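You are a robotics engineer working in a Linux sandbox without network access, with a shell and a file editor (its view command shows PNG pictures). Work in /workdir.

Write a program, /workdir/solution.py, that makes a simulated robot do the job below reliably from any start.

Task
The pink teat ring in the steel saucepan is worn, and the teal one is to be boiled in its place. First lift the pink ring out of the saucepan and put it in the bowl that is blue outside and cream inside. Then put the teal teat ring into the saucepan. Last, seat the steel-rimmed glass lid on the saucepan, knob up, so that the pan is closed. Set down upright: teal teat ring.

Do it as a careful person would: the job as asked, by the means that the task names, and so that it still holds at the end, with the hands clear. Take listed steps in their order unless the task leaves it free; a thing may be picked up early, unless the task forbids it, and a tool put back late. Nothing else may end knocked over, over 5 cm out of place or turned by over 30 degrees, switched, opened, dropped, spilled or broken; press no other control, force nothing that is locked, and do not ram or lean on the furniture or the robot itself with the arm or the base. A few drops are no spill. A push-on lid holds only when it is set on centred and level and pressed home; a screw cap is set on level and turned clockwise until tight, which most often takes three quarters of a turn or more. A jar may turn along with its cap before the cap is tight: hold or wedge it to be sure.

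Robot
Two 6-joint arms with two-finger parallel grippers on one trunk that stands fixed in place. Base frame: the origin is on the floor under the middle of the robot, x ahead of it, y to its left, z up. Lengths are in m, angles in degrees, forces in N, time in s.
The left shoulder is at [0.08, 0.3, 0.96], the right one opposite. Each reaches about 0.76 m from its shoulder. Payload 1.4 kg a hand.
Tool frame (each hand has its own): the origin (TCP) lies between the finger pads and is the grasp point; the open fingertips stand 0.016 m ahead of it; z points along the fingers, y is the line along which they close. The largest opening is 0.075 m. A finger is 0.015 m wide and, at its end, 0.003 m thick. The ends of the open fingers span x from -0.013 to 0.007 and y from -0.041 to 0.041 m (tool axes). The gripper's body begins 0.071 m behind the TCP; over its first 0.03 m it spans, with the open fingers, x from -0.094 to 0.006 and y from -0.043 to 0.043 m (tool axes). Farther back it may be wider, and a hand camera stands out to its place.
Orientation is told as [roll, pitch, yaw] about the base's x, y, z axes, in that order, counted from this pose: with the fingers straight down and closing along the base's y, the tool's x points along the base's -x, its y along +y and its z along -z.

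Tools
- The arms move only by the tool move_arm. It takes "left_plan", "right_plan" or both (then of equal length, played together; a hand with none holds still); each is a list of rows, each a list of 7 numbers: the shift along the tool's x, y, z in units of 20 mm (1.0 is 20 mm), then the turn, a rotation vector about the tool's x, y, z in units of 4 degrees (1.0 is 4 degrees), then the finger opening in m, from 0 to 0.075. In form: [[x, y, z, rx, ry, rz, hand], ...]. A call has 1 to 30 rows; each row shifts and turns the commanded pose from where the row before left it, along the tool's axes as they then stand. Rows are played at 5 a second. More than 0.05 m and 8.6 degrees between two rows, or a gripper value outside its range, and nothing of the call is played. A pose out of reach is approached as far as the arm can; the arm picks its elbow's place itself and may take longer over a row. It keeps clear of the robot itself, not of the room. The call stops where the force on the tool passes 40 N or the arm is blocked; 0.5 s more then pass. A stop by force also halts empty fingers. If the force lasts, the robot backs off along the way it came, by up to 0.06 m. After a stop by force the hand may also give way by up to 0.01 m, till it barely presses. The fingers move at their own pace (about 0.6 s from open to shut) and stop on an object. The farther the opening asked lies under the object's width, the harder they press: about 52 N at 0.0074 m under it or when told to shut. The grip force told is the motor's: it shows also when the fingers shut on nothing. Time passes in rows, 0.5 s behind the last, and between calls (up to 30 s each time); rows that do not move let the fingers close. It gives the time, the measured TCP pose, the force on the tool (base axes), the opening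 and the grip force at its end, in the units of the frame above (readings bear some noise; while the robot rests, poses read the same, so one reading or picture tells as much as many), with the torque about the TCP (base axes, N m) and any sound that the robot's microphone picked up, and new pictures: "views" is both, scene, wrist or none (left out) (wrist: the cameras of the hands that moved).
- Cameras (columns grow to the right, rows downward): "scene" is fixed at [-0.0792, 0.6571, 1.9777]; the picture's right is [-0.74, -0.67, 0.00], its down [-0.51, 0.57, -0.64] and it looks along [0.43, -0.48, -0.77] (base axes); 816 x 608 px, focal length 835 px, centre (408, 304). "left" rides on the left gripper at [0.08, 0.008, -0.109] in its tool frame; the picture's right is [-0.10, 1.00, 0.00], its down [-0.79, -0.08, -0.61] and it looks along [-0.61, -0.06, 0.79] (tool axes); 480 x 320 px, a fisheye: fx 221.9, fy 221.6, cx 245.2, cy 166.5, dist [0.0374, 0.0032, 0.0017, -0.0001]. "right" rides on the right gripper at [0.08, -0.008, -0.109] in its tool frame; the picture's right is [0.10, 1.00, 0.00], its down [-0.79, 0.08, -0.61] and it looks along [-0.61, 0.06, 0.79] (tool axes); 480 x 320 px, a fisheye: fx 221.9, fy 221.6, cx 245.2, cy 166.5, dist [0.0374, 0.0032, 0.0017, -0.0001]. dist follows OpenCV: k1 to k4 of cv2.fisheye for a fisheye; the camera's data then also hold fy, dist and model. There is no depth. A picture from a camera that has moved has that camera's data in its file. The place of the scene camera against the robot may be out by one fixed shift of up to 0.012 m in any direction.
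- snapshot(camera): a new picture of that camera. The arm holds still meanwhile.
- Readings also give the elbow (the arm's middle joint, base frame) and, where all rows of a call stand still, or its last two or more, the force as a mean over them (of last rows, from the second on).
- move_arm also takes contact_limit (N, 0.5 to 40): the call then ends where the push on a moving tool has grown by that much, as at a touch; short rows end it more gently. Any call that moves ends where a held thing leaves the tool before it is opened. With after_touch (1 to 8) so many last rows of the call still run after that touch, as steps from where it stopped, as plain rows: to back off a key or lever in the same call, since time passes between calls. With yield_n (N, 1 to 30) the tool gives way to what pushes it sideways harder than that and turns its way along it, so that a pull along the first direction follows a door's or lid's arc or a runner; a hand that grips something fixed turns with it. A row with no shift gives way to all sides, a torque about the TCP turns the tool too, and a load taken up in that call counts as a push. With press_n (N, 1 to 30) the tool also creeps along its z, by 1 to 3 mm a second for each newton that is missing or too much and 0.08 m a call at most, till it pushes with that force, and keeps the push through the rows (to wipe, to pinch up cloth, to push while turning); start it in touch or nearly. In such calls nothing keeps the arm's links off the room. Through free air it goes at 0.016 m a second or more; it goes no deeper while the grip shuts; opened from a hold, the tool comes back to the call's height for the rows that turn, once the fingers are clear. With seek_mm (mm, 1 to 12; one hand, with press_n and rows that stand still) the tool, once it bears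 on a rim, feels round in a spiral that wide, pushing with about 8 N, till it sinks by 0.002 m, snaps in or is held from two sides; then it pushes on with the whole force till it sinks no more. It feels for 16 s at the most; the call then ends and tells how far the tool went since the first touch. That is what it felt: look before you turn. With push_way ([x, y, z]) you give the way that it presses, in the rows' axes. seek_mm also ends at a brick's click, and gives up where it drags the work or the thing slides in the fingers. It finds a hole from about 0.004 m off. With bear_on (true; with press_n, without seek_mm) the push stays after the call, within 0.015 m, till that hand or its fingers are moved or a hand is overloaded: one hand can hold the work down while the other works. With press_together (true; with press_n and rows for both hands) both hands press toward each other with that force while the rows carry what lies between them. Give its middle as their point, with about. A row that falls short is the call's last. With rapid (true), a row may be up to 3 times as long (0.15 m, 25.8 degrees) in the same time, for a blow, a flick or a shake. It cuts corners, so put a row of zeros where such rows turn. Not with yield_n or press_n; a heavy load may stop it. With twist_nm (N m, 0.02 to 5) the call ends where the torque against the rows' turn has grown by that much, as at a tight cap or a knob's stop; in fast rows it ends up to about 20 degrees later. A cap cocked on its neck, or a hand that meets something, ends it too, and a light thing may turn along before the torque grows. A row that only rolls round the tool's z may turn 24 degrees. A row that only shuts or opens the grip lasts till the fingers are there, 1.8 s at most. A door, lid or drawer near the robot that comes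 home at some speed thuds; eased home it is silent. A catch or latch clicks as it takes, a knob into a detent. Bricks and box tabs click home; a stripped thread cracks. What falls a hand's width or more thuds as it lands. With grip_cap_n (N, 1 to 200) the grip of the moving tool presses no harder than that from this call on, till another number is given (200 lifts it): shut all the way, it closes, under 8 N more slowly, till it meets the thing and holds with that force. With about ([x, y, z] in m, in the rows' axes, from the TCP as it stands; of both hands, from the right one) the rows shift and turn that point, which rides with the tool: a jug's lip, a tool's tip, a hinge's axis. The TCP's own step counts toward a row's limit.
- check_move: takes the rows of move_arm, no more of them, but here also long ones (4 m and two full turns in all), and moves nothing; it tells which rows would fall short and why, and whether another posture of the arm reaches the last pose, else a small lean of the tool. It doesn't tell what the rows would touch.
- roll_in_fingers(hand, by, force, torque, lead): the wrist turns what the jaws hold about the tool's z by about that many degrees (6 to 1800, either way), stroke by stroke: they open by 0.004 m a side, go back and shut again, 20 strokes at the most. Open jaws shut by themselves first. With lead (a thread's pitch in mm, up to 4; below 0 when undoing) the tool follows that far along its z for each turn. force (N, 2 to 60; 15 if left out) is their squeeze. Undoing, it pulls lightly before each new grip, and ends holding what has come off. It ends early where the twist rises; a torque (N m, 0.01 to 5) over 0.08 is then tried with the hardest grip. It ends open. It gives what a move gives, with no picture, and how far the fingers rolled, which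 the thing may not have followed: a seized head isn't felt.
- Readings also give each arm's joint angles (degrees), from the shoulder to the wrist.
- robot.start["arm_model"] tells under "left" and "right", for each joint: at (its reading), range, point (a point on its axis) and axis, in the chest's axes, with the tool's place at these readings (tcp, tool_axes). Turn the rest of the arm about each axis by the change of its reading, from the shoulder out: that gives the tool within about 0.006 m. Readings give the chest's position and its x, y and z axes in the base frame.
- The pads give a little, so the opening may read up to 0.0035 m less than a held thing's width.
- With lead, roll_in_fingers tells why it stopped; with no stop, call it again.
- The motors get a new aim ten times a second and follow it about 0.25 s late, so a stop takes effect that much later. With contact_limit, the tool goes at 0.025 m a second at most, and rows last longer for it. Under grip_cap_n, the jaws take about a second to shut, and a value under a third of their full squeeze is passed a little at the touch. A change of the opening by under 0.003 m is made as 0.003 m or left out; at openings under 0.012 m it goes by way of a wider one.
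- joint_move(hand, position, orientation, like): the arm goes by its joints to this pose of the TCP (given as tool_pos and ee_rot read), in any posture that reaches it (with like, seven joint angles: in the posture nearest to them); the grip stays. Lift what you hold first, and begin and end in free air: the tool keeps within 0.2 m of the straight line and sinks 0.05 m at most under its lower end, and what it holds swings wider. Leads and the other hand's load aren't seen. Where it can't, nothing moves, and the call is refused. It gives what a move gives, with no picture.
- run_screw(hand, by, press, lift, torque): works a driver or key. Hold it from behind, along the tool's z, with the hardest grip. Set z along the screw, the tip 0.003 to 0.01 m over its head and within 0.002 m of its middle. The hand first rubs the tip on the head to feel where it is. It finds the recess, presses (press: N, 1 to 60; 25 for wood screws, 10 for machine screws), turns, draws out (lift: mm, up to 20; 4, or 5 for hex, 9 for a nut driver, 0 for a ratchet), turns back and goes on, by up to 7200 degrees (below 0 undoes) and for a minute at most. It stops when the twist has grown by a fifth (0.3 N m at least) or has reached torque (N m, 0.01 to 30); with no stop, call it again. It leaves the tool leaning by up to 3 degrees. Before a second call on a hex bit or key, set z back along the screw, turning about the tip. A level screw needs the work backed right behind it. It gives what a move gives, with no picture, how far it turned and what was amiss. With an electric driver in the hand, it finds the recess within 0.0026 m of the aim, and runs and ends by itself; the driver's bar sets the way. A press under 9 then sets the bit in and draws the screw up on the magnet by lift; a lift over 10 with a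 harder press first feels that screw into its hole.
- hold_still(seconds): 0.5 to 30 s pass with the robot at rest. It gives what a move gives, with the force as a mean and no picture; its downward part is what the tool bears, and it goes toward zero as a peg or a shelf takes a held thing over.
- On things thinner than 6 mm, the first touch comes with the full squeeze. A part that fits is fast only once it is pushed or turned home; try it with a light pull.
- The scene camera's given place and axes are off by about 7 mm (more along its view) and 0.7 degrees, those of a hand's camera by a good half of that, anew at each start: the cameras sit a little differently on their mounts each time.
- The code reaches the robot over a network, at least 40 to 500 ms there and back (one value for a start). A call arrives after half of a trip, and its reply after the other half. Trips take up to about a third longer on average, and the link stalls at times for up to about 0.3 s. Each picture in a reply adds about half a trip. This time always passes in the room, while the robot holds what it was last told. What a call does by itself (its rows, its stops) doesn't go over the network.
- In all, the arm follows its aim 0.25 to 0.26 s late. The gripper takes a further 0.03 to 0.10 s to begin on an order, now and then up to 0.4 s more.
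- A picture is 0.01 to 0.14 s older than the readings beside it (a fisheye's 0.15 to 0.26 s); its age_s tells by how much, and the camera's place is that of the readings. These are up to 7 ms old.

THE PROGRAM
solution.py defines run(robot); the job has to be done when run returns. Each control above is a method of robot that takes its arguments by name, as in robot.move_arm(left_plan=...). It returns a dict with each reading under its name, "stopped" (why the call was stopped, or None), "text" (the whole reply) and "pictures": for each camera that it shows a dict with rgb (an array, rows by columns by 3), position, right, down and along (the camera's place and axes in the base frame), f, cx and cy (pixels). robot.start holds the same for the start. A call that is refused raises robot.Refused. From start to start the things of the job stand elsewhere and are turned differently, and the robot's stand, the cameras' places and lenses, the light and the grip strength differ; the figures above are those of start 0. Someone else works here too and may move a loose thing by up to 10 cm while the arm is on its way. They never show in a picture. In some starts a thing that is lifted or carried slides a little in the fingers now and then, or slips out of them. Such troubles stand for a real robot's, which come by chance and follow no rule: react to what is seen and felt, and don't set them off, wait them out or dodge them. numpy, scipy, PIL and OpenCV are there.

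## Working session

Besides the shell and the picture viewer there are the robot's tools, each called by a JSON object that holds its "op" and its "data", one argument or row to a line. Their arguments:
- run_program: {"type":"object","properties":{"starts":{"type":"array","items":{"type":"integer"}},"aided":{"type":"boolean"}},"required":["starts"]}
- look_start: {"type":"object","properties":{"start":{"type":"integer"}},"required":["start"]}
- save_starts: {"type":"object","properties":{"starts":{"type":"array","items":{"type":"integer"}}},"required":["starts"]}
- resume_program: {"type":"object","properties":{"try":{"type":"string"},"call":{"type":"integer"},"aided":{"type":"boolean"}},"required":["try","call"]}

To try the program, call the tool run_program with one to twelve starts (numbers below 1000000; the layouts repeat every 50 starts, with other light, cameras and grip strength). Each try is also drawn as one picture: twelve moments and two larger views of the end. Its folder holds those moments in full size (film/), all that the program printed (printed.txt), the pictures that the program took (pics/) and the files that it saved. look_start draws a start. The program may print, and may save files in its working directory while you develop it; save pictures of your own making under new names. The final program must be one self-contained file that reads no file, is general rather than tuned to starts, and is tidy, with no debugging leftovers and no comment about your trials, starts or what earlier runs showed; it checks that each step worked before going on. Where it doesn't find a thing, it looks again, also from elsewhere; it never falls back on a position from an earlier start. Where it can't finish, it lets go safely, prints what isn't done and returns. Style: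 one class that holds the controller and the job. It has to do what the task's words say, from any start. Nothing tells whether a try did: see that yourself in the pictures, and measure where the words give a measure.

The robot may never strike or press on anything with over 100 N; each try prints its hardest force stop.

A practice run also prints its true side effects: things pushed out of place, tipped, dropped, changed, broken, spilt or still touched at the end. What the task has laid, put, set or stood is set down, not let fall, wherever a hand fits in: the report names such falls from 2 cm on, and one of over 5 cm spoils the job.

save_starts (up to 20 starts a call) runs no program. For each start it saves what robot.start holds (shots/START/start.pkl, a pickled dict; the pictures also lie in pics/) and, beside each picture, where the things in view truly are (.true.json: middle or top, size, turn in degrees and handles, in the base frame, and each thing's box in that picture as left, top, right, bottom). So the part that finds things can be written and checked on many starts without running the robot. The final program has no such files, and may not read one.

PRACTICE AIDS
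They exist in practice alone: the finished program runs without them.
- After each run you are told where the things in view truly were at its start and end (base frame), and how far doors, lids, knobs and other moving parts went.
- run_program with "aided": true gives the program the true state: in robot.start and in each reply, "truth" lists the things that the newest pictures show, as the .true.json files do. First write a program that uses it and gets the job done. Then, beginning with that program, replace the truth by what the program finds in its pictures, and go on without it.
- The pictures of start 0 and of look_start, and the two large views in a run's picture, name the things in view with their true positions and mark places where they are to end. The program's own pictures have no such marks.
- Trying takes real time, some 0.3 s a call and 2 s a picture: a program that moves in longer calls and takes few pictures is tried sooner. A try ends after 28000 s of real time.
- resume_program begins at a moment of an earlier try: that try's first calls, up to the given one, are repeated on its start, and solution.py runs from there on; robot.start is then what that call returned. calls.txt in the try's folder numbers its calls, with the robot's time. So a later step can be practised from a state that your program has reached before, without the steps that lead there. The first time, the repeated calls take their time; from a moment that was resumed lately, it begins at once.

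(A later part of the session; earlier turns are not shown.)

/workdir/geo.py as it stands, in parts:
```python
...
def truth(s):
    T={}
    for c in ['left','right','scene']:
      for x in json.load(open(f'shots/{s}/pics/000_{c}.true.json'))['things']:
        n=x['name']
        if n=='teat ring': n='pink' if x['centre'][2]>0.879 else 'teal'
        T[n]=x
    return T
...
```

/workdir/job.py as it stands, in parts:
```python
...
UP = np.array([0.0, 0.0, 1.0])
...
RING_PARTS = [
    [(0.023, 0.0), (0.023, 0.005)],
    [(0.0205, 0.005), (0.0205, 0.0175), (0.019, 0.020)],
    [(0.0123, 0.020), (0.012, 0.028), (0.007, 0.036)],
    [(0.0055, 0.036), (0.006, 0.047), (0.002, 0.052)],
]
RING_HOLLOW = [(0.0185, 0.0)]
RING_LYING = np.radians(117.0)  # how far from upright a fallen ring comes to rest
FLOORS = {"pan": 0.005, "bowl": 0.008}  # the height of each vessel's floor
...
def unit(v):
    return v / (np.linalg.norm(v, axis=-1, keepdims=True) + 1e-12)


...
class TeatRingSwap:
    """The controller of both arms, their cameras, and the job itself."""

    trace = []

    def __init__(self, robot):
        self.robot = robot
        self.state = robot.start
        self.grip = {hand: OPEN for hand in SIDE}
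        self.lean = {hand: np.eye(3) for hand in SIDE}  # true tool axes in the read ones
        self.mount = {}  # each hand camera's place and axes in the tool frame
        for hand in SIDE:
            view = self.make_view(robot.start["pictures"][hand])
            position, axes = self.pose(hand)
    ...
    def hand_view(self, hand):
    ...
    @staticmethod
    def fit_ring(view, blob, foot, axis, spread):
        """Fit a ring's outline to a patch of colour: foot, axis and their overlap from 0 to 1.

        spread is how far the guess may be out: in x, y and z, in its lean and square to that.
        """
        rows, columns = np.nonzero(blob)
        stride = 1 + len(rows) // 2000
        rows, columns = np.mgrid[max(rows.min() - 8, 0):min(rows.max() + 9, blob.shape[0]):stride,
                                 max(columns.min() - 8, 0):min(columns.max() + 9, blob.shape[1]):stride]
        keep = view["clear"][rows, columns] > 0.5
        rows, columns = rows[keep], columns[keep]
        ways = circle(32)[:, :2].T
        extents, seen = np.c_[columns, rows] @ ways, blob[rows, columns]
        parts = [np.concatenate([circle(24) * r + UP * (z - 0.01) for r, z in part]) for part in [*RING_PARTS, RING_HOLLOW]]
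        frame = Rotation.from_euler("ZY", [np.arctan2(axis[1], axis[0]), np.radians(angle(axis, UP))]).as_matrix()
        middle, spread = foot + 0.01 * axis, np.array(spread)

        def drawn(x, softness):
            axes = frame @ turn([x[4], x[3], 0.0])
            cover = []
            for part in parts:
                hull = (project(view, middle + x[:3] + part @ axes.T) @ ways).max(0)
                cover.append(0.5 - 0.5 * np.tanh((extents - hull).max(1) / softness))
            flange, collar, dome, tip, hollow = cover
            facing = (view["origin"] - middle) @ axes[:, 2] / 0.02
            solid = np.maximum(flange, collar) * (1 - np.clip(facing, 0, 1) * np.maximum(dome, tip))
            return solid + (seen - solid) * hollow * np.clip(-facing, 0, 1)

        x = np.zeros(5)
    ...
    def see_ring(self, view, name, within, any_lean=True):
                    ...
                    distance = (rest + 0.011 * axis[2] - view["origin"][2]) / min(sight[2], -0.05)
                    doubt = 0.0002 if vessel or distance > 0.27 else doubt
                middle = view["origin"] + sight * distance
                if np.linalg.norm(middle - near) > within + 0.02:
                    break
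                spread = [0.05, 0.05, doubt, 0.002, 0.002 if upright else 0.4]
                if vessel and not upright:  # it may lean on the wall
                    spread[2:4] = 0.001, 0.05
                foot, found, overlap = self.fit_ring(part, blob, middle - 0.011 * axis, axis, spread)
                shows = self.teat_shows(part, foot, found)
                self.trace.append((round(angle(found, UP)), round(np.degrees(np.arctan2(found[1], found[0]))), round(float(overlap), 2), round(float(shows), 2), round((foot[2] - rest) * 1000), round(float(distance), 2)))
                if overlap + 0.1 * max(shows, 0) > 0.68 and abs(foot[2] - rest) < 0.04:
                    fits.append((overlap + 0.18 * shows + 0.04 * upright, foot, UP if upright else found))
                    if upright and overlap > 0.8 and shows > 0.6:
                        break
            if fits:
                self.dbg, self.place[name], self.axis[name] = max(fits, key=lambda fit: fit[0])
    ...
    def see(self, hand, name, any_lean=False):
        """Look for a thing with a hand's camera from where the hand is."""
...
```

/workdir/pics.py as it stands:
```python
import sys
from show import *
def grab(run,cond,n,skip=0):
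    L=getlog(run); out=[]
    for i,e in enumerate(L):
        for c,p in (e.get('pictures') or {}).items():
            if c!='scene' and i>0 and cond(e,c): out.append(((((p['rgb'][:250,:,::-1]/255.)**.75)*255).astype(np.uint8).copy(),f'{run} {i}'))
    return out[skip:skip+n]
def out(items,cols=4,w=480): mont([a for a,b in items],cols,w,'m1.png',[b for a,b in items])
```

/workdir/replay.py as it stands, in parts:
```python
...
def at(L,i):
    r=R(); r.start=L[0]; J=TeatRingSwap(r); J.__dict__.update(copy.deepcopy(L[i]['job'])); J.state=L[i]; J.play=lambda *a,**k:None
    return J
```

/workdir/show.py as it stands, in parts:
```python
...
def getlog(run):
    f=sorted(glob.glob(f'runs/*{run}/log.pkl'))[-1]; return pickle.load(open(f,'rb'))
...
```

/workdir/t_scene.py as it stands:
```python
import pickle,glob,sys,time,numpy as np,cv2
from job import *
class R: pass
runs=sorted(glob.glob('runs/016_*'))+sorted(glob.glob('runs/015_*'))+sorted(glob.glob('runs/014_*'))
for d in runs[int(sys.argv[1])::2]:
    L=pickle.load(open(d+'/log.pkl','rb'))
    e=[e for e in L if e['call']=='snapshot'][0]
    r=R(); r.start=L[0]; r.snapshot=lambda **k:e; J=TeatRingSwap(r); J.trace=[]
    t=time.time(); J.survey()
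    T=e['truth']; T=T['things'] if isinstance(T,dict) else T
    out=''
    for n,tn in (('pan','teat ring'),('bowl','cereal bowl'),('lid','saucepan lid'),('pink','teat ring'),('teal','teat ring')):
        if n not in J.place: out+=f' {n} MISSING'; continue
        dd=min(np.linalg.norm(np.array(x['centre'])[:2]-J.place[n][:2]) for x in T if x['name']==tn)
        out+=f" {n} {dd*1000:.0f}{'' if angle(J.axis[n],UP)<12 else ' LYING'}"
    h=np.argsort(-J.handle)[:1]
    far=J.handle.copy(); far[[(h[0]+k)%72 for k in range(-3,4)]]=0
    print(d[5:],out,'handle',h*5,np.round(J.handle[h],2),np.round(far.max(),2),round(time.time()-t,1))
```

```bash
cd /workdir && sed -n 800,1130p job.py; cat wrapper.py; cat dev.py
```

```text
        veer, tilt, roll = np.mgrid[-20:21:10, 10:81:2, -45:46:5].reshape(3, -1).astype(float)
        cost = tilt / 10 + np.abs(veer) / 8 + (roll / 8) ** 2
        goal = self.place[vessel] + UP * (self.rest_height(name, vessel) + GRIPS[part][0])
        axes = orientation(self.heading(hand, goal) + veer, tilt, roll)
        later = self.hardship(hand, name, part, goal - axes @ BITE, axes, self.ground(vessel), name != "lid")
        cost += np.minimum(later, 60.0 if name == "lid" else 6.0)
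        axes = swing(UP, self.axis[name]) @ orientation(self.heading(hand, self.place[name]) + veer, tilt, roll)
        cost += self.hardship(hand, name, part, self.grip_point(name, part) - axes @ BITE, axes, self.ground(name))
        best = cost.argmin()
        print(name, "plan", veer[best], tilt[best], roll[best], "cost %.1f reach %.4f room %.4f" % (cost[best], self.dbg[0][best], self.dbg[1][best]))
        return cost[best], part, axes[best]

    def plan_rescue(self, hand, name, part):
        """How to take a lying ring so that the hand can turn it as near upright as may be: cost, part, axes."""
        axis = self.axis[name]
        twist, spread, side = np.mgrid[-30:31:6, 60:171:4, -1:2:2].reshape(3, -1, 1).astype(float)
        across = Rotation.from_rotvec(axis * np.radians(twist)).apply(unit(np.cross(UP, axis)))
        back = np.cos(np.radians(spread)) * axis + np.sin(np.radians(spread)) * np.cross(axis, across)
        axes = np.stack([np.cross(back, side * across), side * across, -back], -1)
        cost = self.hardship(hand, name, part, self.grip_point(name, part) - axes @ BITE, axes, self.ground(name))
        # Near the counter the hand can lean farther onto its camera's side than onto the other.
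        left_over = np.maximum(spread[:, 0] - np.where(axis @ axes[..., 0].T < 0, 52.0, 43.0), 0.0)
        if name == "teal":
            cost += np.where(left_over < SELF_RIGHTING, (left_over / 10) ** 2, 40.0)
        cost += (twist[:, 0] / 10) ** 2 + angle(back, UP) / 15 + 12.0 * (part == "dome")
        best = cost.argmin()
        print(name, "rescue plan", part, twist[best], spread[best], "left", left_over[best], "cost %.1f reach %.4f room %.4f" % (cost[best], self.dbg[0][best], self.dbg[1][best]))
        return cost[best], part, axes[best]

    def end_pose(self, seat, axes):
        """Where the hand is when the thing in it touches down on a point."""
        name, foot, axis = self.held
        axis = axes @ axis
        return seat + UP * dip(name, axis)[..., None] - axes @ foot - 0.012 * axis * LEVEL

    def plan_release(self, hand, vessel):
        """The tool axes that stand the held thing as upright in or on a vessel as reach and room allow."""
        name, _, axis = self.held
        veer, tilt, roll = np.mgrid[-20:21:10, 10:81:2, -70:71:5].reshape(3, -1).astype(float)
        axes = orientation(self.heading(hand, self.place[vessel]) + veer, tilt, roll)
        positions = self.end_pose(self.place[vessel] + UP * self.rest_height(name, vessel), axes)
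        cost = self.hardship(hand, name, self.part, positions, axes, self.ground(vessel), name != "lid")
        off = angle(axes @ axis, UP)
        cost += (off / 2) ** 2 if name == "lid" else (np.minimum(off, 55) / 8) ** 2
        cost += np.abs(veer) / 8 + np.abs(roll) / 50
        i = cost.argmin(); print(name, "release", veer[i], tilt[i], roll[i], "cost %.1f reach %.4f room %.4f" % (cost[i], self.dbg[0][i], self.dbg[1][i]), "off %.1f" % off[i])
        return axes[cost.argmin()]

    def plan_standing(self, hand):
        """A free point of the counter and the tool axes for standing the held ring up there.

        A ring that this grip cannot right is laid so that the next grip can.
        """
        name, _, axis = self.held
        ground, was = self.ground(name), self.place[name]
        steps = np.mgrid[-2:8, -2:8, 0:1].reshape(3, -1).T * [0.03, 0.03 * SIDE[hand], 0.0]
        spots = self.place["pan"] + [0.0, 0.1 * SIDE[hand], 0.0] + steps
        spots = np.r_[spots, was + np.mgrid[-1:2, -1:2, 0:1].reshape(3, -1).T * 0.03] * LEVEL + UP * ground
        free = self.distance(spots + UP * 0.005, ground, name)
        axes = orientation(self.heading(hand, spots)[:, None], np.array([24.0, 36.0, 48.0]))
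        next_grasp = [self.hardship(hand, name, "teat", spots + UP * 0.05, axes[:, i], ground) for i in range(3)]
        worth = np.minimum(np.min(next_grasp, 0), 30.0) + (np.maximum(0.07 - free, 0) / 0.012) ** 2
        worth += np.linalg.norm(spots - was, axis=1) / 0.08
        spots, worth = spots[free > 0.03], worth[free > 0.03]
        heading, tilt = np.mgrid[0:360:15, -50:63:4].reshape(2, -1).astype(float)
        index, turned = np.mgrid[:len(spots), :len(tilt)].reshape(2, -1)
        spots, axes = spots[index], orientation(heading, tilt)[turned]
        off = angle(axes @ axis, UP)
        outward = (spots - self.shoulder(hand)) * LEVEL
        awkward = 40 * np.maximum((axes @ axis * unit(outward)).sum(1) + 0.2, 0) + (np.maximum(off - 120, 0) / 5) ** 2
        awkward += (np.maximum(np.linalg.norm(outward, axis=1) - 0.42, 0) / 0.03) ** 2
        cost = worth[index] + np.where(off < SELF_RIGHTING + 5, (off / 8) ** 2, 70 + awkward)
        cost += self.hardship(hand, name, self.part, self.end_pose(spots, axes), axes, ground)
        i = cost.argmin(); print(name, "standing plan", np.round(spots[i], 3), heading[turned[i]], tilt[turned[i]], "cost %.1f reach %.4f room %.4f" % (cost[i], self.dbg[0][i], self.dbg[1][i]), "off %.1f" % off[i])
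        return spots[cost.argmin()], axes[cost.argmin()]

    def ground(self, name):
        """The height of the counter under a thing."""
        if name in FLOORS:
            return self.place[name][2]
        vessel = self.vessel_of(self.place[name])
        if vessel or (name == "lid" and not self.lid_lies_flat()):
            return self.place.get(vessel or "pan", WORKSPACE)[2]
        return self.place[name][2] - dip(name, self.axis[name])

    @staticmethod
    def rest_height(name, vessel):
        return LID_SEAT if name == "lid" else FLOORS[vessel]

    # ------------------------------------------------------------------ the steps

    def rest(self, hand):
        self.travel(hand, np.array([0.26, 0.33 * SIDE[hand], 1.05]), orientation(8 * SIDE[hand], 25.0))

    def prepare(self):
        """Raise the hands, find the things and calibrate the hand cameras."""
        for hand in SIDE:
            self.move(hand, self.pose(hand)[0] + UP * 0.15, orientation(0.0, 24.0))
            self.rest(hand)
        self.survey()
        for hand in SIDE:
            for tilt in (58.0, 70.0, 80.0):
                self.move(hand, np.array([0.40, 0.25 * SIDE[hand], 1.15]), orientation(-8 * SIDE[hand], tilt))
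                if self.fit_mount(hand):
                    break
            self.rest(hand)

    def approach(self, hand, name, axes):
        """Bring the open fingers round a thing, looking on the way; False if that went amiss."""
        sightings, axis = 0, self.axis[name]
        for height in (0.07, 0.042, 0.018, 0.002, 0.0, 0.0, 0.0, 0.0):
            before = self.place[name]
            target = self.above(self.grip_point(name, self.part) - axes @ BITE, axes, height)
            if height:
                there = self.move(hand, target, axes if height > 0.05 else None, pace=0.015)
            else:
                there = self.nudge(hand, target - self.pose(hand)[0])
            if not there:
                return False
            seen = self.see(hand, name)
            sightings += seen
            position, axes = self.pose(hand)
            print(name, height, seen, "s%.2f" % (self.dbg if seen else 0), np.round((self.place[name] - before) * 1000, 1), np.round(self.axis[name], 2), "err", np.round((position - target) * 1000, 1))
            if np.linalg.norm(self.place[name] - before) > 0.02 or angle(self.axis[name], axis) > 20:
                return False
            if not (seen or self.vessel_of(before) or height > 0.05 or sightings > 1):
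                return False
            error = axes.T @ (self.grip_point(name, self.part) - position) - BITE
            if height < 0.01: print("NOTE", name, "final", np.round(error * 1000, 1))
            if np.abs(error[:2]).max() < 0.003 and error[2] < 0.0035:
                break
        return np.abs(error).max() < 0.005

    def lift(self, hand, ground):
        """Rise to the travelling height: straight up with a thing in hand, as far as the arm reaches."""
        position, axes = self.pose(hand)
        for sweep in (0.0, 0.35, 0.7, 1.0) if self.held else (1.0,):
            top = self.gate(position, axes, ground, sweep)
            if self.spare_reach(hand, top, axes) > 0.01:
                break
        self.move(hand, top, pace=0.015)

    def let_go(self, hand, ground):
        self.held = None
        self.set_grip(hand, np.clip(self.state[hand + "_finger_gap"] + 0.015, GRIPS[self.part][1], OPEN))
        self.lift(hand, ground)

    def grasp(self, hand, name):
        """Shut the fingers on a thing."""
        self.set_grip(hand, 0.0, grip_cap_n=40 if name == "lid" else 15)
        position, axes = self.pose(hand)
        foot, axis = self.place[name], self.axis[name]
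        self.held = name, axes.T @ (foot - position), axes.T @ axis
        self.taken = foot - UP * dip(name, axis) + 0.012 * axis * LEVEL, axes

    def holds_well(self, hand):
        """Look whether the thing in hand lies between the pads by the part that was meant."""
        view = self.look(hand)
        if not self.held:
            return False
        self.see_held(hand, view)
        _, foot, axis = self.held
        height, _, least, greatest = GRIPS[self.part]
        x, _, z = foot + axis * height
        firm = least < self.state[hand + "_finger_gap"] < greatest and -0.011 < x < 0.009 and z < 0.0145
        if not firm: print("NOTE not firm", round(x, 4), round(z, 4), self.state[hand + "_finger_gap"])
        return firm

    def pick(self, hand, name, vessel, choosy):
        """Take a thing and lift it; False if it is not in hand afterwards."""
        if angle(self.axis[name], UP) < 70:
            plans = [self.plan_grasp(hand, name, vessel)]
        else:
            plans = [self.plan_rescue(hand, name, part) for part in ("collar", "dome")]
        cost, self.part, axes = min(plans, key=lambda plan: plan[0])
        if np.isinf(cost):
            return False
        ground = self.ground(name)
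        self.grip[hand] = GRIPS[self.part][1]
        if not self.travel(hand, self.gate(self.grip_point(name, self.part) - axes @ BITE, axes, ground), axes):
            return False
        if not self.approach(hand, name, axes):
            self.lift(hand, ground)
            return False
        self.grasp(hand, name)
        if not self.holds_well(hand) and (choosy or not self.held):
            self.let_go(hand, ground)
            return False
        self.lift(hand, ground)
        if not self.holds_well(hand) and choosy and self.held:
            self.set_down(hand, *self.taken)
        return self.held is not None

    def touch_down(self, hand, seat, heights, sweep=True):
        """Lower the held thing through these heights and on until it rests on a point."""
        for height in (*heights, -0.003, -0.003):
            axes = self.pose(hand)[1]
            end = self.end_pose(seat, axes)
            target = self.above(end, axes, height, sweep)
            if not self.move(hand, target, pace=0.01) or not self.held:
                return False
            print("down", height, "err", np.round((self.pose(hand)[0] - target) * 1000, 1))
            if height < 0 and self.pose(hand)[0][2] < end[2] + 0.001:
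                break
        return True

    def lower(self, hand, vessel):
        """Carry the held thing down until it rests in or on a vessel; False if that went amiss."""
        name = self.held[0]
        axes = self.plan_release(hand, vessel)
        sightings = 0
        for height in (0.05, 0.05, 0.05) if name == "lid" else (0.13, 0.07, 0.042):
            if angle(axes @ self.held[2], UP) < 6:
                axes = swing(axes @ self.held[2], UP) @ axes
            before = self.place[vessel]
            target = self.above(self.end_pose(before + UP * self.rest_height(name, vessel), axes), axes, height, name != "lid")
            if name == "lid" and sightings:
                target[2] = max(target[2], self.pose(hand)[0][2])
            if not self.move(hand, target, axes, pace=0.02) or not self.held:
                return False
            seen = self.see(hand, vessel)
            sightings += seen
            shift = np.linalg.norm(self.place[vessel] - before)
            print("put", height, seen, "s%.2f" % (self.dbg if seen else 0), np.round((self.place[vessel] - before) * 1000, 1), "err", np.round((self.pose(hand)[0] - target) * 1000, 1))
            if not (self.held and sightings) or shift > 0.015:
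                return False
            if name == "lid" and seen and shift < 0.005:
                break
        seat = self.place[vessel] + UP * self.rest_height(name, vessel)
        return self.touch_down(hand, seat, (0.028, 0.012) if name == "lid" else (0.018,), name != "lid")

    def set_down(self, hand, seat, axes):
        """Set the held thing down on a point short of its place, to be taken again."""
        name, _, axis = self.held
        self.place[name], self.axis[name] = seat + UP * dip(name, axes @ axis), axes @ axis
        ground = self.ground(name)
        self.travel(hand, self.gate(self.end_pose(seat, axes), axes, ground), axes)
        if self.held:
            self.touch_down(hand, seat, (0.07, 0.04, 0.018))
        self.let_go(hand, ground)

    def put(self, hand, vessel):
        """Set the held thing down in or on a vessel; False if it went anywhere else."""
        name = self.held[0]
        for attempt in range(5):
            self.carriage = self.plan_release(hand, vessel)
            if name == "teal" and angle(self.carriage @ self.held[2], UP) > SELF_RIGHTING + 5:
                self.set_down(hand, *self.plan_standing(hand))
                return False
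            if attempt > 1:
                self.locate(hand, vessel)
            if self.held and self.lower(hand, vessel):
                self.let_go(hand, self.ground(vessel))
                self.expect(name, vessel)
                return True
            self.lift(hand, self.ground(vessel))
            if not self.held:
                return False
        self.set_down(hand, *self.taken)
        return False

    def is_placed(self, name, vessel):
        offset = self.place[name] - self.place[vessel] - UP * self.rest_height(name, vessel)
        print("check", name, np.round(offset * 1000, 1), "%.1f" % angle(self.axis[name], UP))
        if name == "lid":
            return np.linalg.norm(offset) < 0.01 and angle(self.axis[name], UP) < 3
        return self.vessel_of(self.place[name]) == vessel and (name == "pink" or angle(self.axis[name], UP) < 20)

    def transfer(self, hand, name, vessel):
        """Take a thing to its place until it has been set down there and is seen to be there."""
        set_down = False
        for attempts_left in range(11, -1, -1):
            self.set_grip(hand, GRIPS["knob" if name == "lid" else "teat"][1])
            self.locate(hand, name)
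            if self.is_placed(name, vessel) and (set_down or attempts_left < 5):
                return
            set_down = attempts_left and self.pick(hand, name, vessel, attempts_left > 6) and self.put(hand, vessel)
        raise Unfinished(f"the {name} could not be set down in its place")

    def clear_pan(self, hand):
        self.locate(hand, "bowl")
        self.locate(hand, "pan")
        self.expect("pink", "pan")
        self.transfer(hand, "pink", "bowl")

    def fill_pan(self, hand):
        self.locate(hand, "pan")
        self.locate(hand, "lid")
        self.transfer(hand, "teal", "pan")

    def close_pan(self, hand):
        self.transfer(hand, "lid", "pan")

    def run(self):
        steps = [
            ("right", self.clear_pan, "put the pink ring into the bowl"),
            ("left", self.fill_pan, "stand the teal ring in the saucepan"),
            ("left", self.close_pan, "seat the lid on the saucepan"),
        ]
        hand = "right"
        try:
            self.prepare()
            while steps:
                if hand != steps[0][0]:
                    self.rest(hand)
                hand, step, _ = steps[0]
                step(hand)
                steps.pop(0)
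        except (Unfinished, self.robot.Refused) as trouble:
            print(f"Stopped: {trouble}. Not done: {'; '.join(words for _, _, words in steps)}.")
            if self.held:
                self.set_down(hand, *self.taken)
        self.rest(hand)
import sys; sys.path.insert(0,'/workdir')
import importlib,job,dev; importlib.reload(job); importlib.reload(dev)
from job import *
import contextlib,traceback
def run(robot):
    r=dev.Spy(robot); J=r.job=TeatRingSwap(r)
    with open('out.txt','w') as f, contextlib.redirect_stdout(f):
        try: J.run()
        except Exception: print(traceback.format_exc())
        finally: r.save()
import pickle,sys,os,json,traceback,numpy as np
class Spy:
    """wraps the robot and logs every call; can open the fingers mid-move to practise the recovery from a slip"""
    def __init__(s,robot):
        s.r=robot; s.start=robot.start; s.Refused=robot.Refused; s.log=[dict(robot.start,call='start')]; s.job=None
        n=os.getcwd().split('start')[-1].split('_')[0].split('/')[0]
        s.drop=json.load(open('/workdir/drops.json')).get(n)
    def __getattr__(s,n):
        f=getattr(s.r,n)
        def g(**k):
            j=s.job
            fr=[x.name for x in traceback.extract_stack() if x.filename.endswith('job.py')]
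            key=[a for a in k if a.endswith('_plan')]
            if s.drop and n=='move_arm' and j.held and j.held[0]==s.drop[0] and s.drop[1] in fr and 'move' in fr and len(k[key[0]])>3:
                rows=np.array(k[key[0]]); way=np.cumsum(np.linalg.norm(rows[:,:3],axis=1)); i=int(np.searchsorted(way,s.drop[2]*way[-1]))
                rows=rows[:i+1]; rows[-1,:6]*=1-(way[i]-s.drop[2]*way[-1])/max(np.linalg.norm(rows[-1,:3]),1e-6)
                f(**{key[0]:rows.tolist()+[[0]*6+[.075 if s.drop[0]=='lid' else .03]]*3}); r=dict(f(**{key[0]:[[0]*7]*4}),stopped='forced: the held thing left the tool')
                print('NOTE forced drop',s.drop,r[key[0][:-5]+'_tool_pos']); s.drop=None
            else: r=f(**k)
            e=dict(r,call=n,args=k,stack=fr)
            if j is not None: e['job']=pickle.loads(pickle.dumps({a:b for a,b in j.__dict__.items() if a not in('robot','state','dbg')}))
            s.log.append(e)
            if r.get('stopped'): print('STOPPED',len(s.log)-1,r['stopped'])
            if r.get('pictures') and r.get('truth') and j is not None and s.verbose:
                print('   #%d'%(len(s.log)-1),'; '.join('%s t%d'%(np.round(x['centre'],3),x['tilt']) for x in r['truth'] if x['name'] in('teat ring','saucepan lid') and x['tilt']>3))
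            return r
        return g
    verbose=False
    def save(s): pickle.dump(s.log,open('log.pkl','wb'))
```

```bash
cd /workdir && ls; ls runs 2>/dev/null | tail -30; cat brief.py; cat show.py; cat replay.py; cat t_ap.py; cat geo.py
```

```text
__pycache__
brief.py
c_004_start0.png
c_005_start1.png
c_005_start15.png
c_005_start4.png
c_005_start49.png
cal1.pkl
cal1.py
cal2.pkl
cal2.py
dev.py
drops.json
fin.py
fing.pkl
fing.py
fing2.py
fit.py
geo.py
job.py
kin.py
kin2.py
lag.py
m1.png
mont.py
o0.txt
o1.txt
ov.py
pics
pics.py
prof.py
replay.py
rig.py
runs
shots
show.py
solution.py
start0
summ.py
t1.py
t_ap.py
t_b.py
t_bl.py
t_c.py
t_close.py
t_d.py
t_e.py
t_g.py
t_h.py
t_hd.py
t_held.py
t_hue.py
t_i.py
t_k.py
t_knob.py
t_lid.py
t_mount.py
t_plan.py
t_ring.py
t_scene.py
tab.py
tab2.py
tl.py
trk.py
v1.py
v2.py
v3.py
v4.py
v5.py
v6.py
wrapper.py
018_start320
018_start321
018_start322
018_start323
018_start324
018_start326
019_start209
019_start213
019_start320
019_start326
019_start327
019_start328
019_start329
019_start330
019_start331
019_start332
019_start333
019_start335
020_start209
020_start213
020_start320
020_start326
020_start327
020_start330
020_start335
020_start336
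020_start338
020_start339
020_start341
020_start342
import glob,sys,os,re
n=sys.argv[1]
for d in sorted(glob.glob(f'runs/{n}_*'),key=lambda x:int(x.split('start')[1])):
    if len(sys.argv)>2 and d.split('start')[1] not in sys.argv[2:]: continue
    t=open(d+'/out.txt').read().split('\n'); o=[]
    for l in t:
        l=re.sub(r'\s+',' ',l).replace('[ ','[')
        if m:=re.match(r'(\w+) (rescue |standing )?plan (.*?) cost (\S+)',l): o.append(f'\n   {m[1]} {m[2] or ""}<{m[3]} c{m[4]}>')
        elif m:=re.match(r'NOTE \w+ final (.*)',l): o.append(re.sub(r'(-?\d+\.\d*)',lambda k:str(round(float(k[1]))),m[1]).replace(' ]',']'))
        elif l.startswith('NOTE') : o.append(l[5:])
        elif l.startswith(('STOP','Stopped','Traceback')) or 'Error' in l: o.append(l[:60])
        elif m:=re.match(r' held \[(.*?)\].* (\S+)$',l):
            if len(o) and 'H' not in ''.join(o[-2:]) or (len(o)>1 and 'H' not in o[-2] and 'H' in o[-1]): o.append('H(%s;%s)'%(','.join(str(round(float(v))) for v in m[1].split()),m[2]))
    print('==',d[5:],' '.join(o)[:int(os.environ.get('W',900))])
import sys,pickle,glob,numpy as np,cv2
from mont import mont
def getlog(run):
    f=sorted(glob.glob(f'runs/*{run}/log.pkl'))[-1]; return pickle.load(open(f,'rb'))
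if __name__=='__main__':
    L=getlog(sys.argv[1]); a=int(sys.argv[2]); b=int(sys.argv[3]); w=int(sys.argv[4]) if len(sys.argv)>4 else 400
    ims=[];lab=[]
    for i,e in enumerate(L):
        if a<=i<=b:
            for c,p in (e.get('pictures') or {}).items():
                if c=='scene': continue
                ims.append((((p['rgb'][:250,:,::-1]/255.)**.75)*255).astype(np.uint8).copy()); lab.append(f"{i} {c[0]} "+'>'.join(e.get('stack',[])[-5:-2]))
    mont(ims,4 if w<=400 else 3,w,'m1.png',lab)
import pickle,copy,numpy as np
from job import *
from show import getlog
class R: pass
def at(L,i):
    r=R(); r.start=L[0]; J=TeatRingSwap(r); J.__dict__.update(copy.deepcopy(L[i]['job'])); J.state=L[i]; J.play=lambda *a,**k:None
    return J
from replay import *
import pics,sys
np.set_printoptions(precision=1,suppress=True)
L=getlog(sys.argv[1]); nm=sys.argv[2]; h='right' if nm=='pink' else 'left'; items=[]
for i in map(int,sys.argv[3:]):
    J=at(L,i); b=J.place[nm]; ok=J.see(h,nm,'confirm' in L[i]['stack']); v=J.hand_view(h)
    im=cv2.resize((((L[i]['pictures'][h]['rgb'][:,:,::-1]/255.)**.7)*255).astype(np.uint8),None,fx=2,fy=2)
    cs,_=cv2.findContours((v['clear']>0).astype(np.uint8),cv2.RETR_LIST,cv2.CHAIN_APPROX_NONE); cv2.drawContours(im,[c*2 for c in cs],-1,(0,255,255),1)
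    F=swing(UP,J.axis[nm])
    for foot,col in ((b,(0,0,255)),(J.place[nm],(0,255,0))):
        for r,z in ((.023,0),(.0205,.0175),(.006,.047)):
            cv2.polylines(im,[((project(v,foot+(circle(40)*r+UP*z)@F.T)+.5)*2).astype(np.int32)],True,col,1)
    items.append((im[:440,200:780],str(i))); print(i,ok,J.dbg,(J.place[nm]-b)*1000,'handle',J.handle.argmax()*5)
pics.out(items,4,420)
import pickle,json,numpy as np,cv2
from scipy.spatial.transform import Rotation as Rot
R0=np.diag([-1.,1,-1])
def load(s): return pickle.load(open(f'shots/{s}/start.pkl','rb'))
def truth(s):
    T={}
    for c in ['left','right','scene']:
      for x in json.load(open(f'shots/{s}/pics/000_{c}.true.json'))['things']:
        n=x['name']
        if n=='teat ring': n='pink' if x['centre'][2]>0.879 else 'teal'
        T[n]=x
    return T
def rot(e): return Rot.from_euler('xyz',e,degrees=True).as_matrix()@R0
def proj(p,X):
    X=np.asarray(X,float)
    d=X-p['position']; x=d@p['right']; y=d@p['down']; z=d@p['along']
    if p.get('model')=='fisheye':
        r=np.hypot(x,y)+1e-12; t=np.arctan2(r,z); k=p['dist']
        td=t*(1+k[0]*t**2+k[1]*t**4+k[2]*t**6+k[3]*t**8)
        return np.stack([p['f']*td*x/r+p['cx'],p['fy']*td*y/r+p['cy']],-1)
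    return np.stack([p['f']*x/z+p['cx'],p['f']*y/z+p['cy']],-1)
def crop(im,c,h,scale,gamma=1):
    M=np.array([[scale,0,-(c[0]-h)*scale],[0,scale,-(c[1]-h)*scale]])
    o=cv2.warpAffine(im,M,(int(2*h*scale),int(2*h*scale)),flags=cv2.INTER_CUBIC)
    return ((o/255.)**gamma*255).astype(np.uint8)
```

```bash
cd /workdir && grep -v "^  held" runs/020_start213/out.txt | sed -n 20,90p | cut -c1-170; cat t_plan.py; python - <<'E'
from geo import *
for s in (0,37,38,32,13,17,24):
    T=truth(s); t=np.array(T['teal']['centre']); print(s,np.round(t,3),'d %.3f'%np.hypot(t[0]-.06,t[1]-.3),'dr %.3f'%np.hypot(t[0]-.06,t[1]+.3),'pan',np.round(T['saucepan']['centre'],3) if 'saucepan' in T else [k for k in T])
E
```

```text
locate pink 0.0 True s1.10 [-7.5 -2.  -1.9] [0. 0. 1.]
locate pink 0.0 True s1.11 [-0.1  0.1 -0.1] [0. 0. 1.]
check pink [-5.3 -0.3 -0. ] 0.0
locate pan 0.0 True s0.98 [  5.   -5.7 -12.1] [0. 0. 1.]
locate pan 0.0 True s1.10 [ 0.  -0.1 -0.2] [0. 0. 1.]
locate lid 0.0 True s0.87 [  9.5  -2.4 -16.4] [0. 0. 1.]
locate lid 0.0 True s0.97 [-0.   0.   0.2] [0. 0. 1.]
locate teal 0.0 True s1.09 [  2.3 -10.5 -11.9] [0. 0. 1.]
locate teal 0.0 True s1.10 [-0.4 -0.1  0. ] [0. 0. 1.]
check teal [223.2 191.6  -5. ] 0.0
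teal plan -20.0 66.0 25.0 cost 27.0 reach 0.0134 room 0.0159
teal 0.07 True s1.16 [11.1  1.4 -8.3] [0. 0. 1.] err [3.4 1.1 6.8]
teal 0.042 True s1.15 [ 1.9 -0.1  1. ] [0. 0. 1.] err [-1.7  2.4 -5.3]
teal 0.018 True s1.15 [ 3.3 -0.1  0.4] [0. 0. 1.] err [ 4.4 -0.4  8.3]
teal 0.002 True s0.95 [-9.8 10.8 -0.7] [0. 0. 1.] err [ -2.3   0.7 -13. ]
NOTE teal final [ -2.7   7.6 -13.1]
teal 0.0 True s0.92 [ 1.1  3.9 -0.2] [0. 0. 1.] err [ 8.3 -5.7 -8.1]
NOTE teal final [ -0.3   6.3 -12.9]
teal 0.0 True s0.87 [0.9 1.8 0.2] [0. 0. 1.] err [ 8.7  0.6 -6.7]
NOTE teal final [-4.2 -0.6 -9.6]
teal 0.0 True s0.90 [-1.   3.7 -0.5] [0. 0. 1.] err [ 8.3  0.7 -5.4]
NOTE teal final [ -1.5  -0.9 -10.9]
locate teal 0.0 True s1.11 [ -5.6 -17.4   8. ] [0. 0. 1.]
locate teal 0.0 True s1.11 [-0. -0. -0.] [0. 0. 1.]
check teal [225.1 195.5  -5. ] 0.0
teal plan -20.0 66.0 25.0 cost 28.5 reach 0.0120 room 0.0159
teal 0.07 True s1.16 [11.4  1.  -8.3] [0. 0. 1.] err [2.  2.3 3. ]
teal 0.042 True s1.16 [ 1.8 -0.3  1.1] [0. 0. 1.] err [-1.7  1.8 -2.9]
teal 0.018 True s1.01 [2.8 1.3 1.1] [0. 0. 1.] err [ 2.8 -0.8  2.6]
teal 0.002 True s0.97 [-7.7  2.7 -1.3] [0. 0. 1.] err [ 2.8  0.7 15.2]
NOTE teal final [ 17.3 -11.7  -1.3]
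teal 0.0 True s0.86 [7.1 2.2 1.1] [0. 0. 1.] err [ -1.7  -0.7 -16.8]
NOTE teal final [-15.2  14.   -2.2]
teal 0.0 False s0.00 [0. 0. 0.] [0. 0. 1.] err [ 8.8 -3.3 55.4]
NOTE teal final [ 49.6 -27.7   7.5]
teal 0.0 True s0.88 [-18.6  10.9  -1.3] [0. 0. 1.] err [ -5.5  -1.  -18.6]
locate teal 0.0 True s1.10 [  3.7 -15.8   7.6] [0. 0. 1.]
locate teal 0.0 True s1.10 [ 0.1 -0.1 -0. ] [0. 0. 1.]
check teal [225.6 197.5  -5. ] 0.0
teal plan -20.0 66.0 25.0 cost 29.0 reach 0.0117 room 0.0159
teal 0.07 True s1.16 [11.8 -0.4 -9. ] [0. 0. 1.] err [1.8 1.5 9.2]
teal 0.042 True s1.05 [0.8 2.5 1.8] [0. 0. 1.] err [-3.5  1.3 -7.7]
teal 0.018 True s0.97 [0.2 3.4 1.6] [0. 0. 1.] err [ 3.6 -0.2 -3.8]
teal 0.002 True s0.90 [-0.3  2.9 -0.2] [0. 0. 1.] err [-2.3 -0.1 -9.2]
NOTE teal final [-5.   6.3 -1.1]
teal 0.0 True s0.92 [0.2 2.4 0.5] [0. 0. 1.] err [ 2.8 -1.2  3.1]
NOTE teal final [ 4.7  0.  -2.6]
teal 0.0 True s0.92 [ 1.8  1.6 -0.2] [0. 0. 1.] err [ 0.3 -1.1 -4.9]
NOTE teal final [-2.7  4.8 -1.8]
teal 0.0 True s0.92 [1.  0.4 0.3] [0. 0. 1.] err [ 1.8 -1.6  7.4]
NOTE teal final [ 7.3 -2.   1.1]
teal 0.0 True s0.91 [ 0.3 -0.3  0.3] [0. 0. 1.] err [-1.4 -0.8 -0.7]
NOTE teal final [-1.   1.7  0.8]
NOTE lost teal
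locate teal 0.0 True s1.10 [ -6.5 -19.9  -0. ] [0. 0. 1.]
locate teal 0.0 True s1.09 [-0.3  0.1 -0. ] [0. 0. 1.]
check teal [229.7 194.6  -5. ] 0.0
teal plan -10.0 66.0 30.0 cost 30.2 reach 0.0122 room 0.0180
teal 0.07 True s1.15 [13.9  5.1 -9.3] [0. 0. 1.] err [ 4.4 -0.7  9. ]
teal 0.042 True s1.15 [1.3 1.7 2.1] [0. 0. 1.] err [-3.  -2.  -6.6]
teal 0.018 True s1.02 [-0.2  2.1  1.3] [0. 0. 1.] err [ 1.3 -0.4  0.2]
teal 0.002 False s0.00 [0. 0. 0.] [0. 0. 1.] err [ -1.5   1.5 -21. ]
NOTE teal final [-16.8   8.5  -5.1]
teal 0.0 True s0.91 [1.8 4.1 0.3] [0. 0. 1.] err [7.  0.6 0.2]
NOTE teal final [ 3.1  0.3 -5.7]
teal 0.0 True s0.93 [1.9 0.5 0.3] [0. 0. 1.] err [ 5.2 -2.2  3. ]
NOTE teal final [ 4.3 -0.6 -2.8]
teal 0.0 True s0.95 [-1.1 -1.7 -0.5] [0. 0. 1.] err [ 3.4 -0.5 13.2]
NOTE teal final [11.1 -9.4  1.1]
teal 0.0 True s0.90 [-1.4  1.7 -0.1] [0. 0. 1.] err [ 0.7  1.6 -2.1]
NOTE teal final [-1.4  0.3 -2.7]
from t_scene import *
for s in [0,37,38,32,13,17,24,34,41,47,40,15,44,16,1]:
    J=mk(geo.load(s)); T=geo.truth(s); P=tpos(T); P['teal']=T['teal']['centre']
    J.place={n:np.r_[p[:2],.85] for n,p in P.items()}; J.axis={n:UP for n in P}; J.axis["pink"]=UP; print(s)
    t=time.time(); J.plan_grasp('left','teal','pan')
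    if s in(0,40,17,44):
        J.place['pink']=J.place['pan']+[0,0,.005]; J.plan_grasp('right','pink','bowl'); del J.place['pink'],J.place['teal']; J.plan_grasp('left','lid','pan')
print(time.time()-t)
0 [0.802 0.216 0.876] d 0.747 dr 0.904 pan [0.633 0.08  0.899]
37 [0.781 0.13  0.876] d 0.741 dr 0.839 pan [ 0.633 -0.02   0.899]
38 [0.787 0.214 0.876] d 0.732 dr 0.890 pan [0.633 0.08  0.899]
32 [0.779 0.182 0.876] d 0.729 dr 0.866 pan [ 0.633 -0.02   0.899]
13 [0.782 0.23  0.876] d 0.725 dr 0.896 pan [0.633 0.03  0.899]
17 [0.762 0.122 0.876] d 0.724 dr 0.819 pan [ 0.633 -0.02   0.899]
24 [0.777 0.219 0.876] d 0.722 dr 0.885 pan [0.633 0.03  0.899]
```

```bash
cd /workdir && for d in $(ls -d runs/*_start{0,100,37,17,117,24,324,332,338,213} | sort); do [ -f $d/out.txt ] && echo "$d: $(grep -a -E '^teal (rescue )?plan|NOTE lost teal|Stopped' $d/out.txt | head -4 | cut -c1-80 | tr '\n' '|')"; done; grep -a -A14 "^teal plan" runs/020_start338/out.txt | cut -c1-150; grep -a -A14 "^teal plan" runs/019_start332/out.txt | cut -c1-150
```

```text
runs/010_start0: teal plan -10.0 76.0 60.0 cost 129.4 reach 0.0160 room 0.0165|teal plan -10.0 76.0 60.0 cost 129.7 reach 0.0139 room 0.0173|teal plan -10.0 76.0 60.0 cost 129.6 reach 0.0140 room 0.0172|teal plan -10.0 76.0 60.0 cost 129.5 reach 0.0143 room 0.0171|
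runs/010_start37: teal plan -10.0 74.0 50.0 cost 126.2 reach 0.0137 room 0.0197|teal plan -10.0 74.0 50.0 cost 125.3 reach 0.0167 room 0.0195|teal plan -10.0 74.0 50.0 cost 126.3 reach 0.0135 room 0.0197|teal plan -10.0 74.0 50.0 cost 125.4 reach 0.0155 room 0.0197|
runs/011_start0: 
runs/012_start0: 
runs/013_start0: teal plan 0.0 68.0 -45.0 cost 54.8 reach 0.0084 room 0.0159|teal plan 0.0 68.0 -45.0 cost 48.9 reach 0.0115 room 0.0159|teal plan 0.0 66.0 -40.0 cost 48.1 reach 0.0081 room 0.0167|teal plan 0.0 68.0 -45.0 cost 48.7 reach 0.0134 room 0.0144|
runs/013_start17: 
runs/013_start24: 
runs/013_start37: 
runs/014_start0: teal plan 0.0 68.0 -45.0 cost 49.7 reach 0.0109 room 0.0159|teal plan 0.0 68.0 -45.0 cost 46.2 reach 0.0141 room 0.0158|teal plan 0.0 66.0 -40.0 cost 46.0 reach 0.0090 room 0.0167|teal plan 0.0 66.0 -40.0 cost 44.6 reach 0.0096 room 0.0167|
runs/014_start24: teal plan 0.0 62.0 10.0 cost 15.8 reach 0.0135 room 0.0160|
runs/014_start37: teal plan 0.0 66.0 30.0 cost 29.1 reach 0.0123 room 0.0172|
runs/015_start0: teal plan 0.0 68.0 -45.0 cost 46.7 reach 0.0136 room 0.0157|
runs/015_start17: teal plan 10.0 66.0 -35.0 cost 39.2 reach 0.0154 room 0.0130|
runs/016_start213: teal plan -10.0 68.0 35.0 cost 33.9 reach 0.0149 room 0.0165|
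runs/017_start213: Stopped: the teal was not found. Not done: stand the teal ring in the saucepan; |
runs/018_start213: teal plan -20.0 66.0 30.0 cost 29.4 reach 0.0154 room 0.0172|
runs/018_start324: teal plan 0.0 62.0 10.0 cost 14.9 reach 0.0151 room 0.0160|NOTE lost teal|teal rescue plan collar [-30.] [60.] left 17.0 cost inf reach -1.0000 room 0.000|teal rescue plan dome [-30.] [60.] left 17.0 cost inf reach -1.0000 room 0.0000|
runs/019_start213: teal plan -20.0 66.0 30.0 cost 30.1 reach 0.0141 room 0.0168|
runs/019_start332: teal plan 0.0 66.0 30.0 cost 27.0 reach 0.0157 room 0.0168|
runs/020_start213: teal plan -20.0 66.0 25.0 cost 27.0 reach 0.0134 room 0.0159|teal plan -20.0 66.0 25.0 cost 28.5 reach 0.0120 room 0.0159|teal plan -20.0 66.0 25.0 cost 29.0 reach 0.0117 room 0.0159|NOTE lost teal|
runs/020_start338: teal plan 0.0 66.0 25.0 cost 24.5 reach 0.0135 room 0.0159|
teal plan 0.0 66.0 25.0 cost 24.5 reach 0.0135 room 0.0159
teal 0.07 True s1.14 [ 4.  -3.2  2.4] [0. 0. 1.] err [ 1.3 -1.1  0.4]
teal 0.042 True s1.14 [-1.6  0.   1. ] [0. 0. 1.] err [-0.4  0.9 -2.8]
teal 0.018 True s1.12 [-0.2 -0.6  0.7] [0. 0. 1.] err [-0.2  0.2 -0.8]
teal 0.002 True s1.16 [-1.3  0.1  0. ] [0. 0. 1.] err [-0.4  0.  -0.6]
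NOTE teal final [ 0.9 -0.5  0.9]
  held [ 0.5 -0.2  7.1] [-50.8  12.  -22.9] s0.93 0.0109
  held [ 1.  -0.5  8.2] [-52.4   5.7 -21.7] s0.95 0.01
teal release 0.0 48.0 5.0 cost 6.6 reach 0.1088 room 0.0166 off 19.6
teal release 0.0 48.0 5.0 cost 6.6 reach 0.1088 room 0.0166 off 19.6
  held [0.7 0.1 9. ] [-52.1   7.  -22.1] s0.95 0.01
put 0.13 True s1.10 [-1.3  1.   2.9] err [1.3 0.4 2.3]
  held [ 0.4 -0.8  9.3] [-52.2   5.7 -22.1] s0.95 0.01
put 0.07 True s1.10 [ 0.1  1.4 -0.3] err [-2.3 -2.  13.3]
  held not seen
teal plan 0.0 66.0 30.0 cost 27.0 reach 0.0157 room 0.0168
teal 0.07 True s1.14 [-0.3 -3.7  2.4] [0. 0. 1.] err [ 1.6 -1.9  4.2]
teal 0.042 True s1.14 [ 0.3 -0.9  0.4] [0. 0. 1.] err [-3.4  0.9 -6.9]
teal 0.018 True s1.15 [-1.3 -0.3  0.7] [0. 0. 1.] err [2.5 0.  3.1]
teal 0.0 True s1.05 [-5.5  2.9 -0.3] [0. 0. 1.] err [-0.1 -0.  -0.5]
NOTE teal final [ 2.9  0.7 -5.4]
  held [ 4.8 -0.7  5.7] [-51.5  10.3 -22.2] s0.94 0.0104
  held [ 5.3 -0.6  5.6] [-52.2   6.6 -21.9] s0.95 0.0098
teal release 0.0 52.0 5.0 cost 8.2 reach 0.0863 room 0.0138 off 15.5
teal release 0.0 52.0 5.0 cost 8.2 reach 0.0863 room 0.0138 off 15.5
  held [ 5.2 -0.6  6.3] [-52.2   6.7 -21.8] s0.96 0.0098
put 0.13 True s1.10 [-1.5  0.6  3.6] err [ 3.2 -2.5  3.9]
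  held [ 5.2 -0.8  7.2] [-52.5   3.7 -22. ] s0.95 0.0095
put 0.07 True s1.06 [ 0.6  2.2 -0.6] err [-4.2  1.  16.9]
  held not seen
```

```bash
cd /workdir && cp job.py v7.py && python - <<'E'
s=open('job.py').read()
s=s.replace('''RING_HOLLOW = [(0.0185, 0.0)]
''','''# Two more that may or may not show its colour: its hollow, and its mirror image in the counter.
RING_DOUBTS = [[(0.0185, 0.0)], [(0.023, 0.0), (0.0205, -0.02)]]
''')
s=s.replace('''    def fit_ring(view, blob, foot, axis, spread):''','''    def fit_ring(view, blob, foot, axis, spread, mirrored=False):''')
s=s.replace("for part in [*RING_PARTS, RING_HOLLOW]]","for part in RING_PARTS + RING_DOUBTS]")
s=s.replace("flange, collar, dome, tip, hollow = cover","flange, collar, dome, tip, hollow, image = cover")
s=s.replace('''            return solid + (seen - solid) * hollow * np.clip(-facing, 0, 1)
''','''            solid += np.maximum(seen - solid, 0) * image * mirrored
            return solid + (seen - solid) * hollow * np.clip(-facing, 0, 1)
''')
s=s.replace('''foot, found, overlap = self.fit_ring(part, blob, middle - 0.011 * axis, axis, spread)''','''mirrored = upright and sight[2] > -self.graze
                foot, found, overlap = self.fit_ring(part, blob, middle - 0.011 * axis, axis, spread, mirrored)''')
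s=s.replace("    trace = []\n","    trace = []\n    graze = 0.33\n")
open('job.py','w').write(s)
E
cat > t_mir.py <<'E'
from replay import *
import sys
np.set_printoptions(precision=1,suppress=True)
for run in sys.argv[1:]:
    L=getlog(run); n=0
    for i,e in enumerate(L):
        if 'approach' in e.get('stack',[]) and e.get('pictures') and 'left' in e['pictures'] and e['job']['part']=='teat':
            o=[]
            for g in (0,1):
                J=at(L,i); J.graze=g; b=J.place['teal']; ok=J.see('left','teal'); p=J.place['teal']
                o.append('%s %s s%.2f'%(ok,(p-L[i]['job']['place']['teal']*0-np.array([.7,.2,.85]))*1000,J.dbg))
            v=J.hand_view('left'); print(run,i,'el %.2f'%-unit(p+UP*.01-v['origin'])[2],' | '.join(o)); n+=1
            if n>13: break
E
python t_mir.py 020_start213 020_start338 019_start332
```

```text
020_start213 64 el 0.48 True [ 88.5  24.3 -15. ] s1.16 | True [ 88.8  24.1 -15.2] s1.16
020_start213 66 el 0.32 True [ 90.4  24.2 -14. ] s1.15 | True [ 91.8  23.1 -14.4] s1.17
020_start213 68 el 0.30 True [ 93.7  24.1 -13.6] s1.15 | True [ 95.   23.  -13.8] s1.16
020_start213 70 el 0.08 True [ 83.9  34.9 -14.2] s0.95 | True [ 96.2  24.5 -12. ] s1.19
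020_start213 72 el 0.09 True [ 85.   38.8 -14.5] s0.92 | True [ 96.2  29.1 -12.1] s1.18
020_start213 74 el 0.09 True [ 85.9  40.6 -14.3] s0.87 | True [ 96.1  30.8 -12. ] s1.16
020_start213 76 el 0.09 True [ 84.8  44.3 -14.7] s0.90 | True [ 97.4  32.5 -12. ] s1.17
020_start213 84 el 0.47 True [ 90.6  27.9 -15. ] s1.16 | True [ 91.3  27.4 -15.4] s1.17
020_start213 86 el 0.34 True [ 92.4  27.6 -13.9] s1.16 | True [ 93.8  26.5 -14.3] s1.17
020_start213 88 el 0.28 True [ 95.2  28.9 -12.8] s1.01 | True [ 97.7  26.9 -13.2] s1.17
020_start213 90 el 0.28 True [ 87.6  31.6 -14.1] s0.97 | True [ 89.2  30.  -14.2] s1.17
020_start213 92 el 0.06 True [ 94.7  33.7 -13. ] s0.86 | True [112.9  21.  -10.7] s1.08Traceback (most recent call last):
  File "/workdir/t_mir.py", line 11, in <module>
    o.append('%s %s s%.2f'%(ok,(p-L[i]['job']['place']['teal']*0-np.array([.7,.2,.85]))*1000,J.dbg))
                                                                                             ^^^^^
AttributeError: 'TeatRingSwap' object has no attribute 'dbg'
```

```bash
cd /workdir && sed -i "s/J.graze=g;/J.graze=g; J.dbg=0;/" t_mir.py && python t_mir.py 020_start213 020_start338 019_start332 | tail -n +12; python t_ap.py 020_start213 teal 70 76 90 92 96 110 114 118
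```

```text
020_start213 92 el 0.06 True [ 94.7  33.7 -13. ] s0.86 | True [112.9  21.  -10.7] s1.08
020_start213 94 el 0.46 False [ 94.7  33.7 -13. ] s0.00 | False [ 94.7  33.7 -13. ] s0.00
020_start213 96 el 0.08 True [ 76.   44.7 -14.3] s0.88 | True [ 90.2  34.1 -12.3] s1.12
020_start338 59 el 0.41 True [89.8 10.9  8.4] s1.14 | True [91.4 10.4  7.9] s1.15
020_start338 61 el 0.32 True [88.3 10.9  9.3] s1.14 | True [89.4 10.5  9.1] s1.15
020_start338 63 el 0.23 True [88.1 10.4 10. ] s1.12 | True [89.4  9.9  9.9] s1.13
020_start338 65 el 0.15 True [86.8 10.4 10. ] s1.16 | True [88.1  9.9 10.1] s1.17
019_start332 59 el 0.44 True [ 79.1 -22.   10.7] s1.14 | True [ 80.1 -22.4  10.2] s1.15
019_start332 61 el 0.31 True [ 79.4 -22.9  11. ] s1.14 | True [ 81.1 -23.7  10.7] s1.15
019_start332 63 el 0.26 True [ 78.2 -23.2  11.8] s1.15 | True [ 79.1 -23.7  11.6] s1.15
019_start332 65 el 0.14 True [ 72.7 -20.3  11.5] s1.05 | True [ 77.2 -23.   11.8] s1.18
70 True 1.1870032256263434 [2.5 0.4 1.5] handle 0
76 True 1.1686851710203778 [11.6 -8.1  2.3] handle 0
90 True 0.973578011441669 [-7.7  2.7 -1.3] handle 0
92 True 1.0819154364893178 [ 25.3 -10.6   3.5] handle 0
96 True 1.1248014291611959 [-4.4  0.4  0.7] handle 0
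110 True 1.16617732356868 [ 8.5 -4.5  0.6] handle 0
114 True 1.1686482964056697 [10.7 -6.   0.6] handle 0
118 True 1.1754971320933758 [10.  -8.9  0.8] handle 0
```

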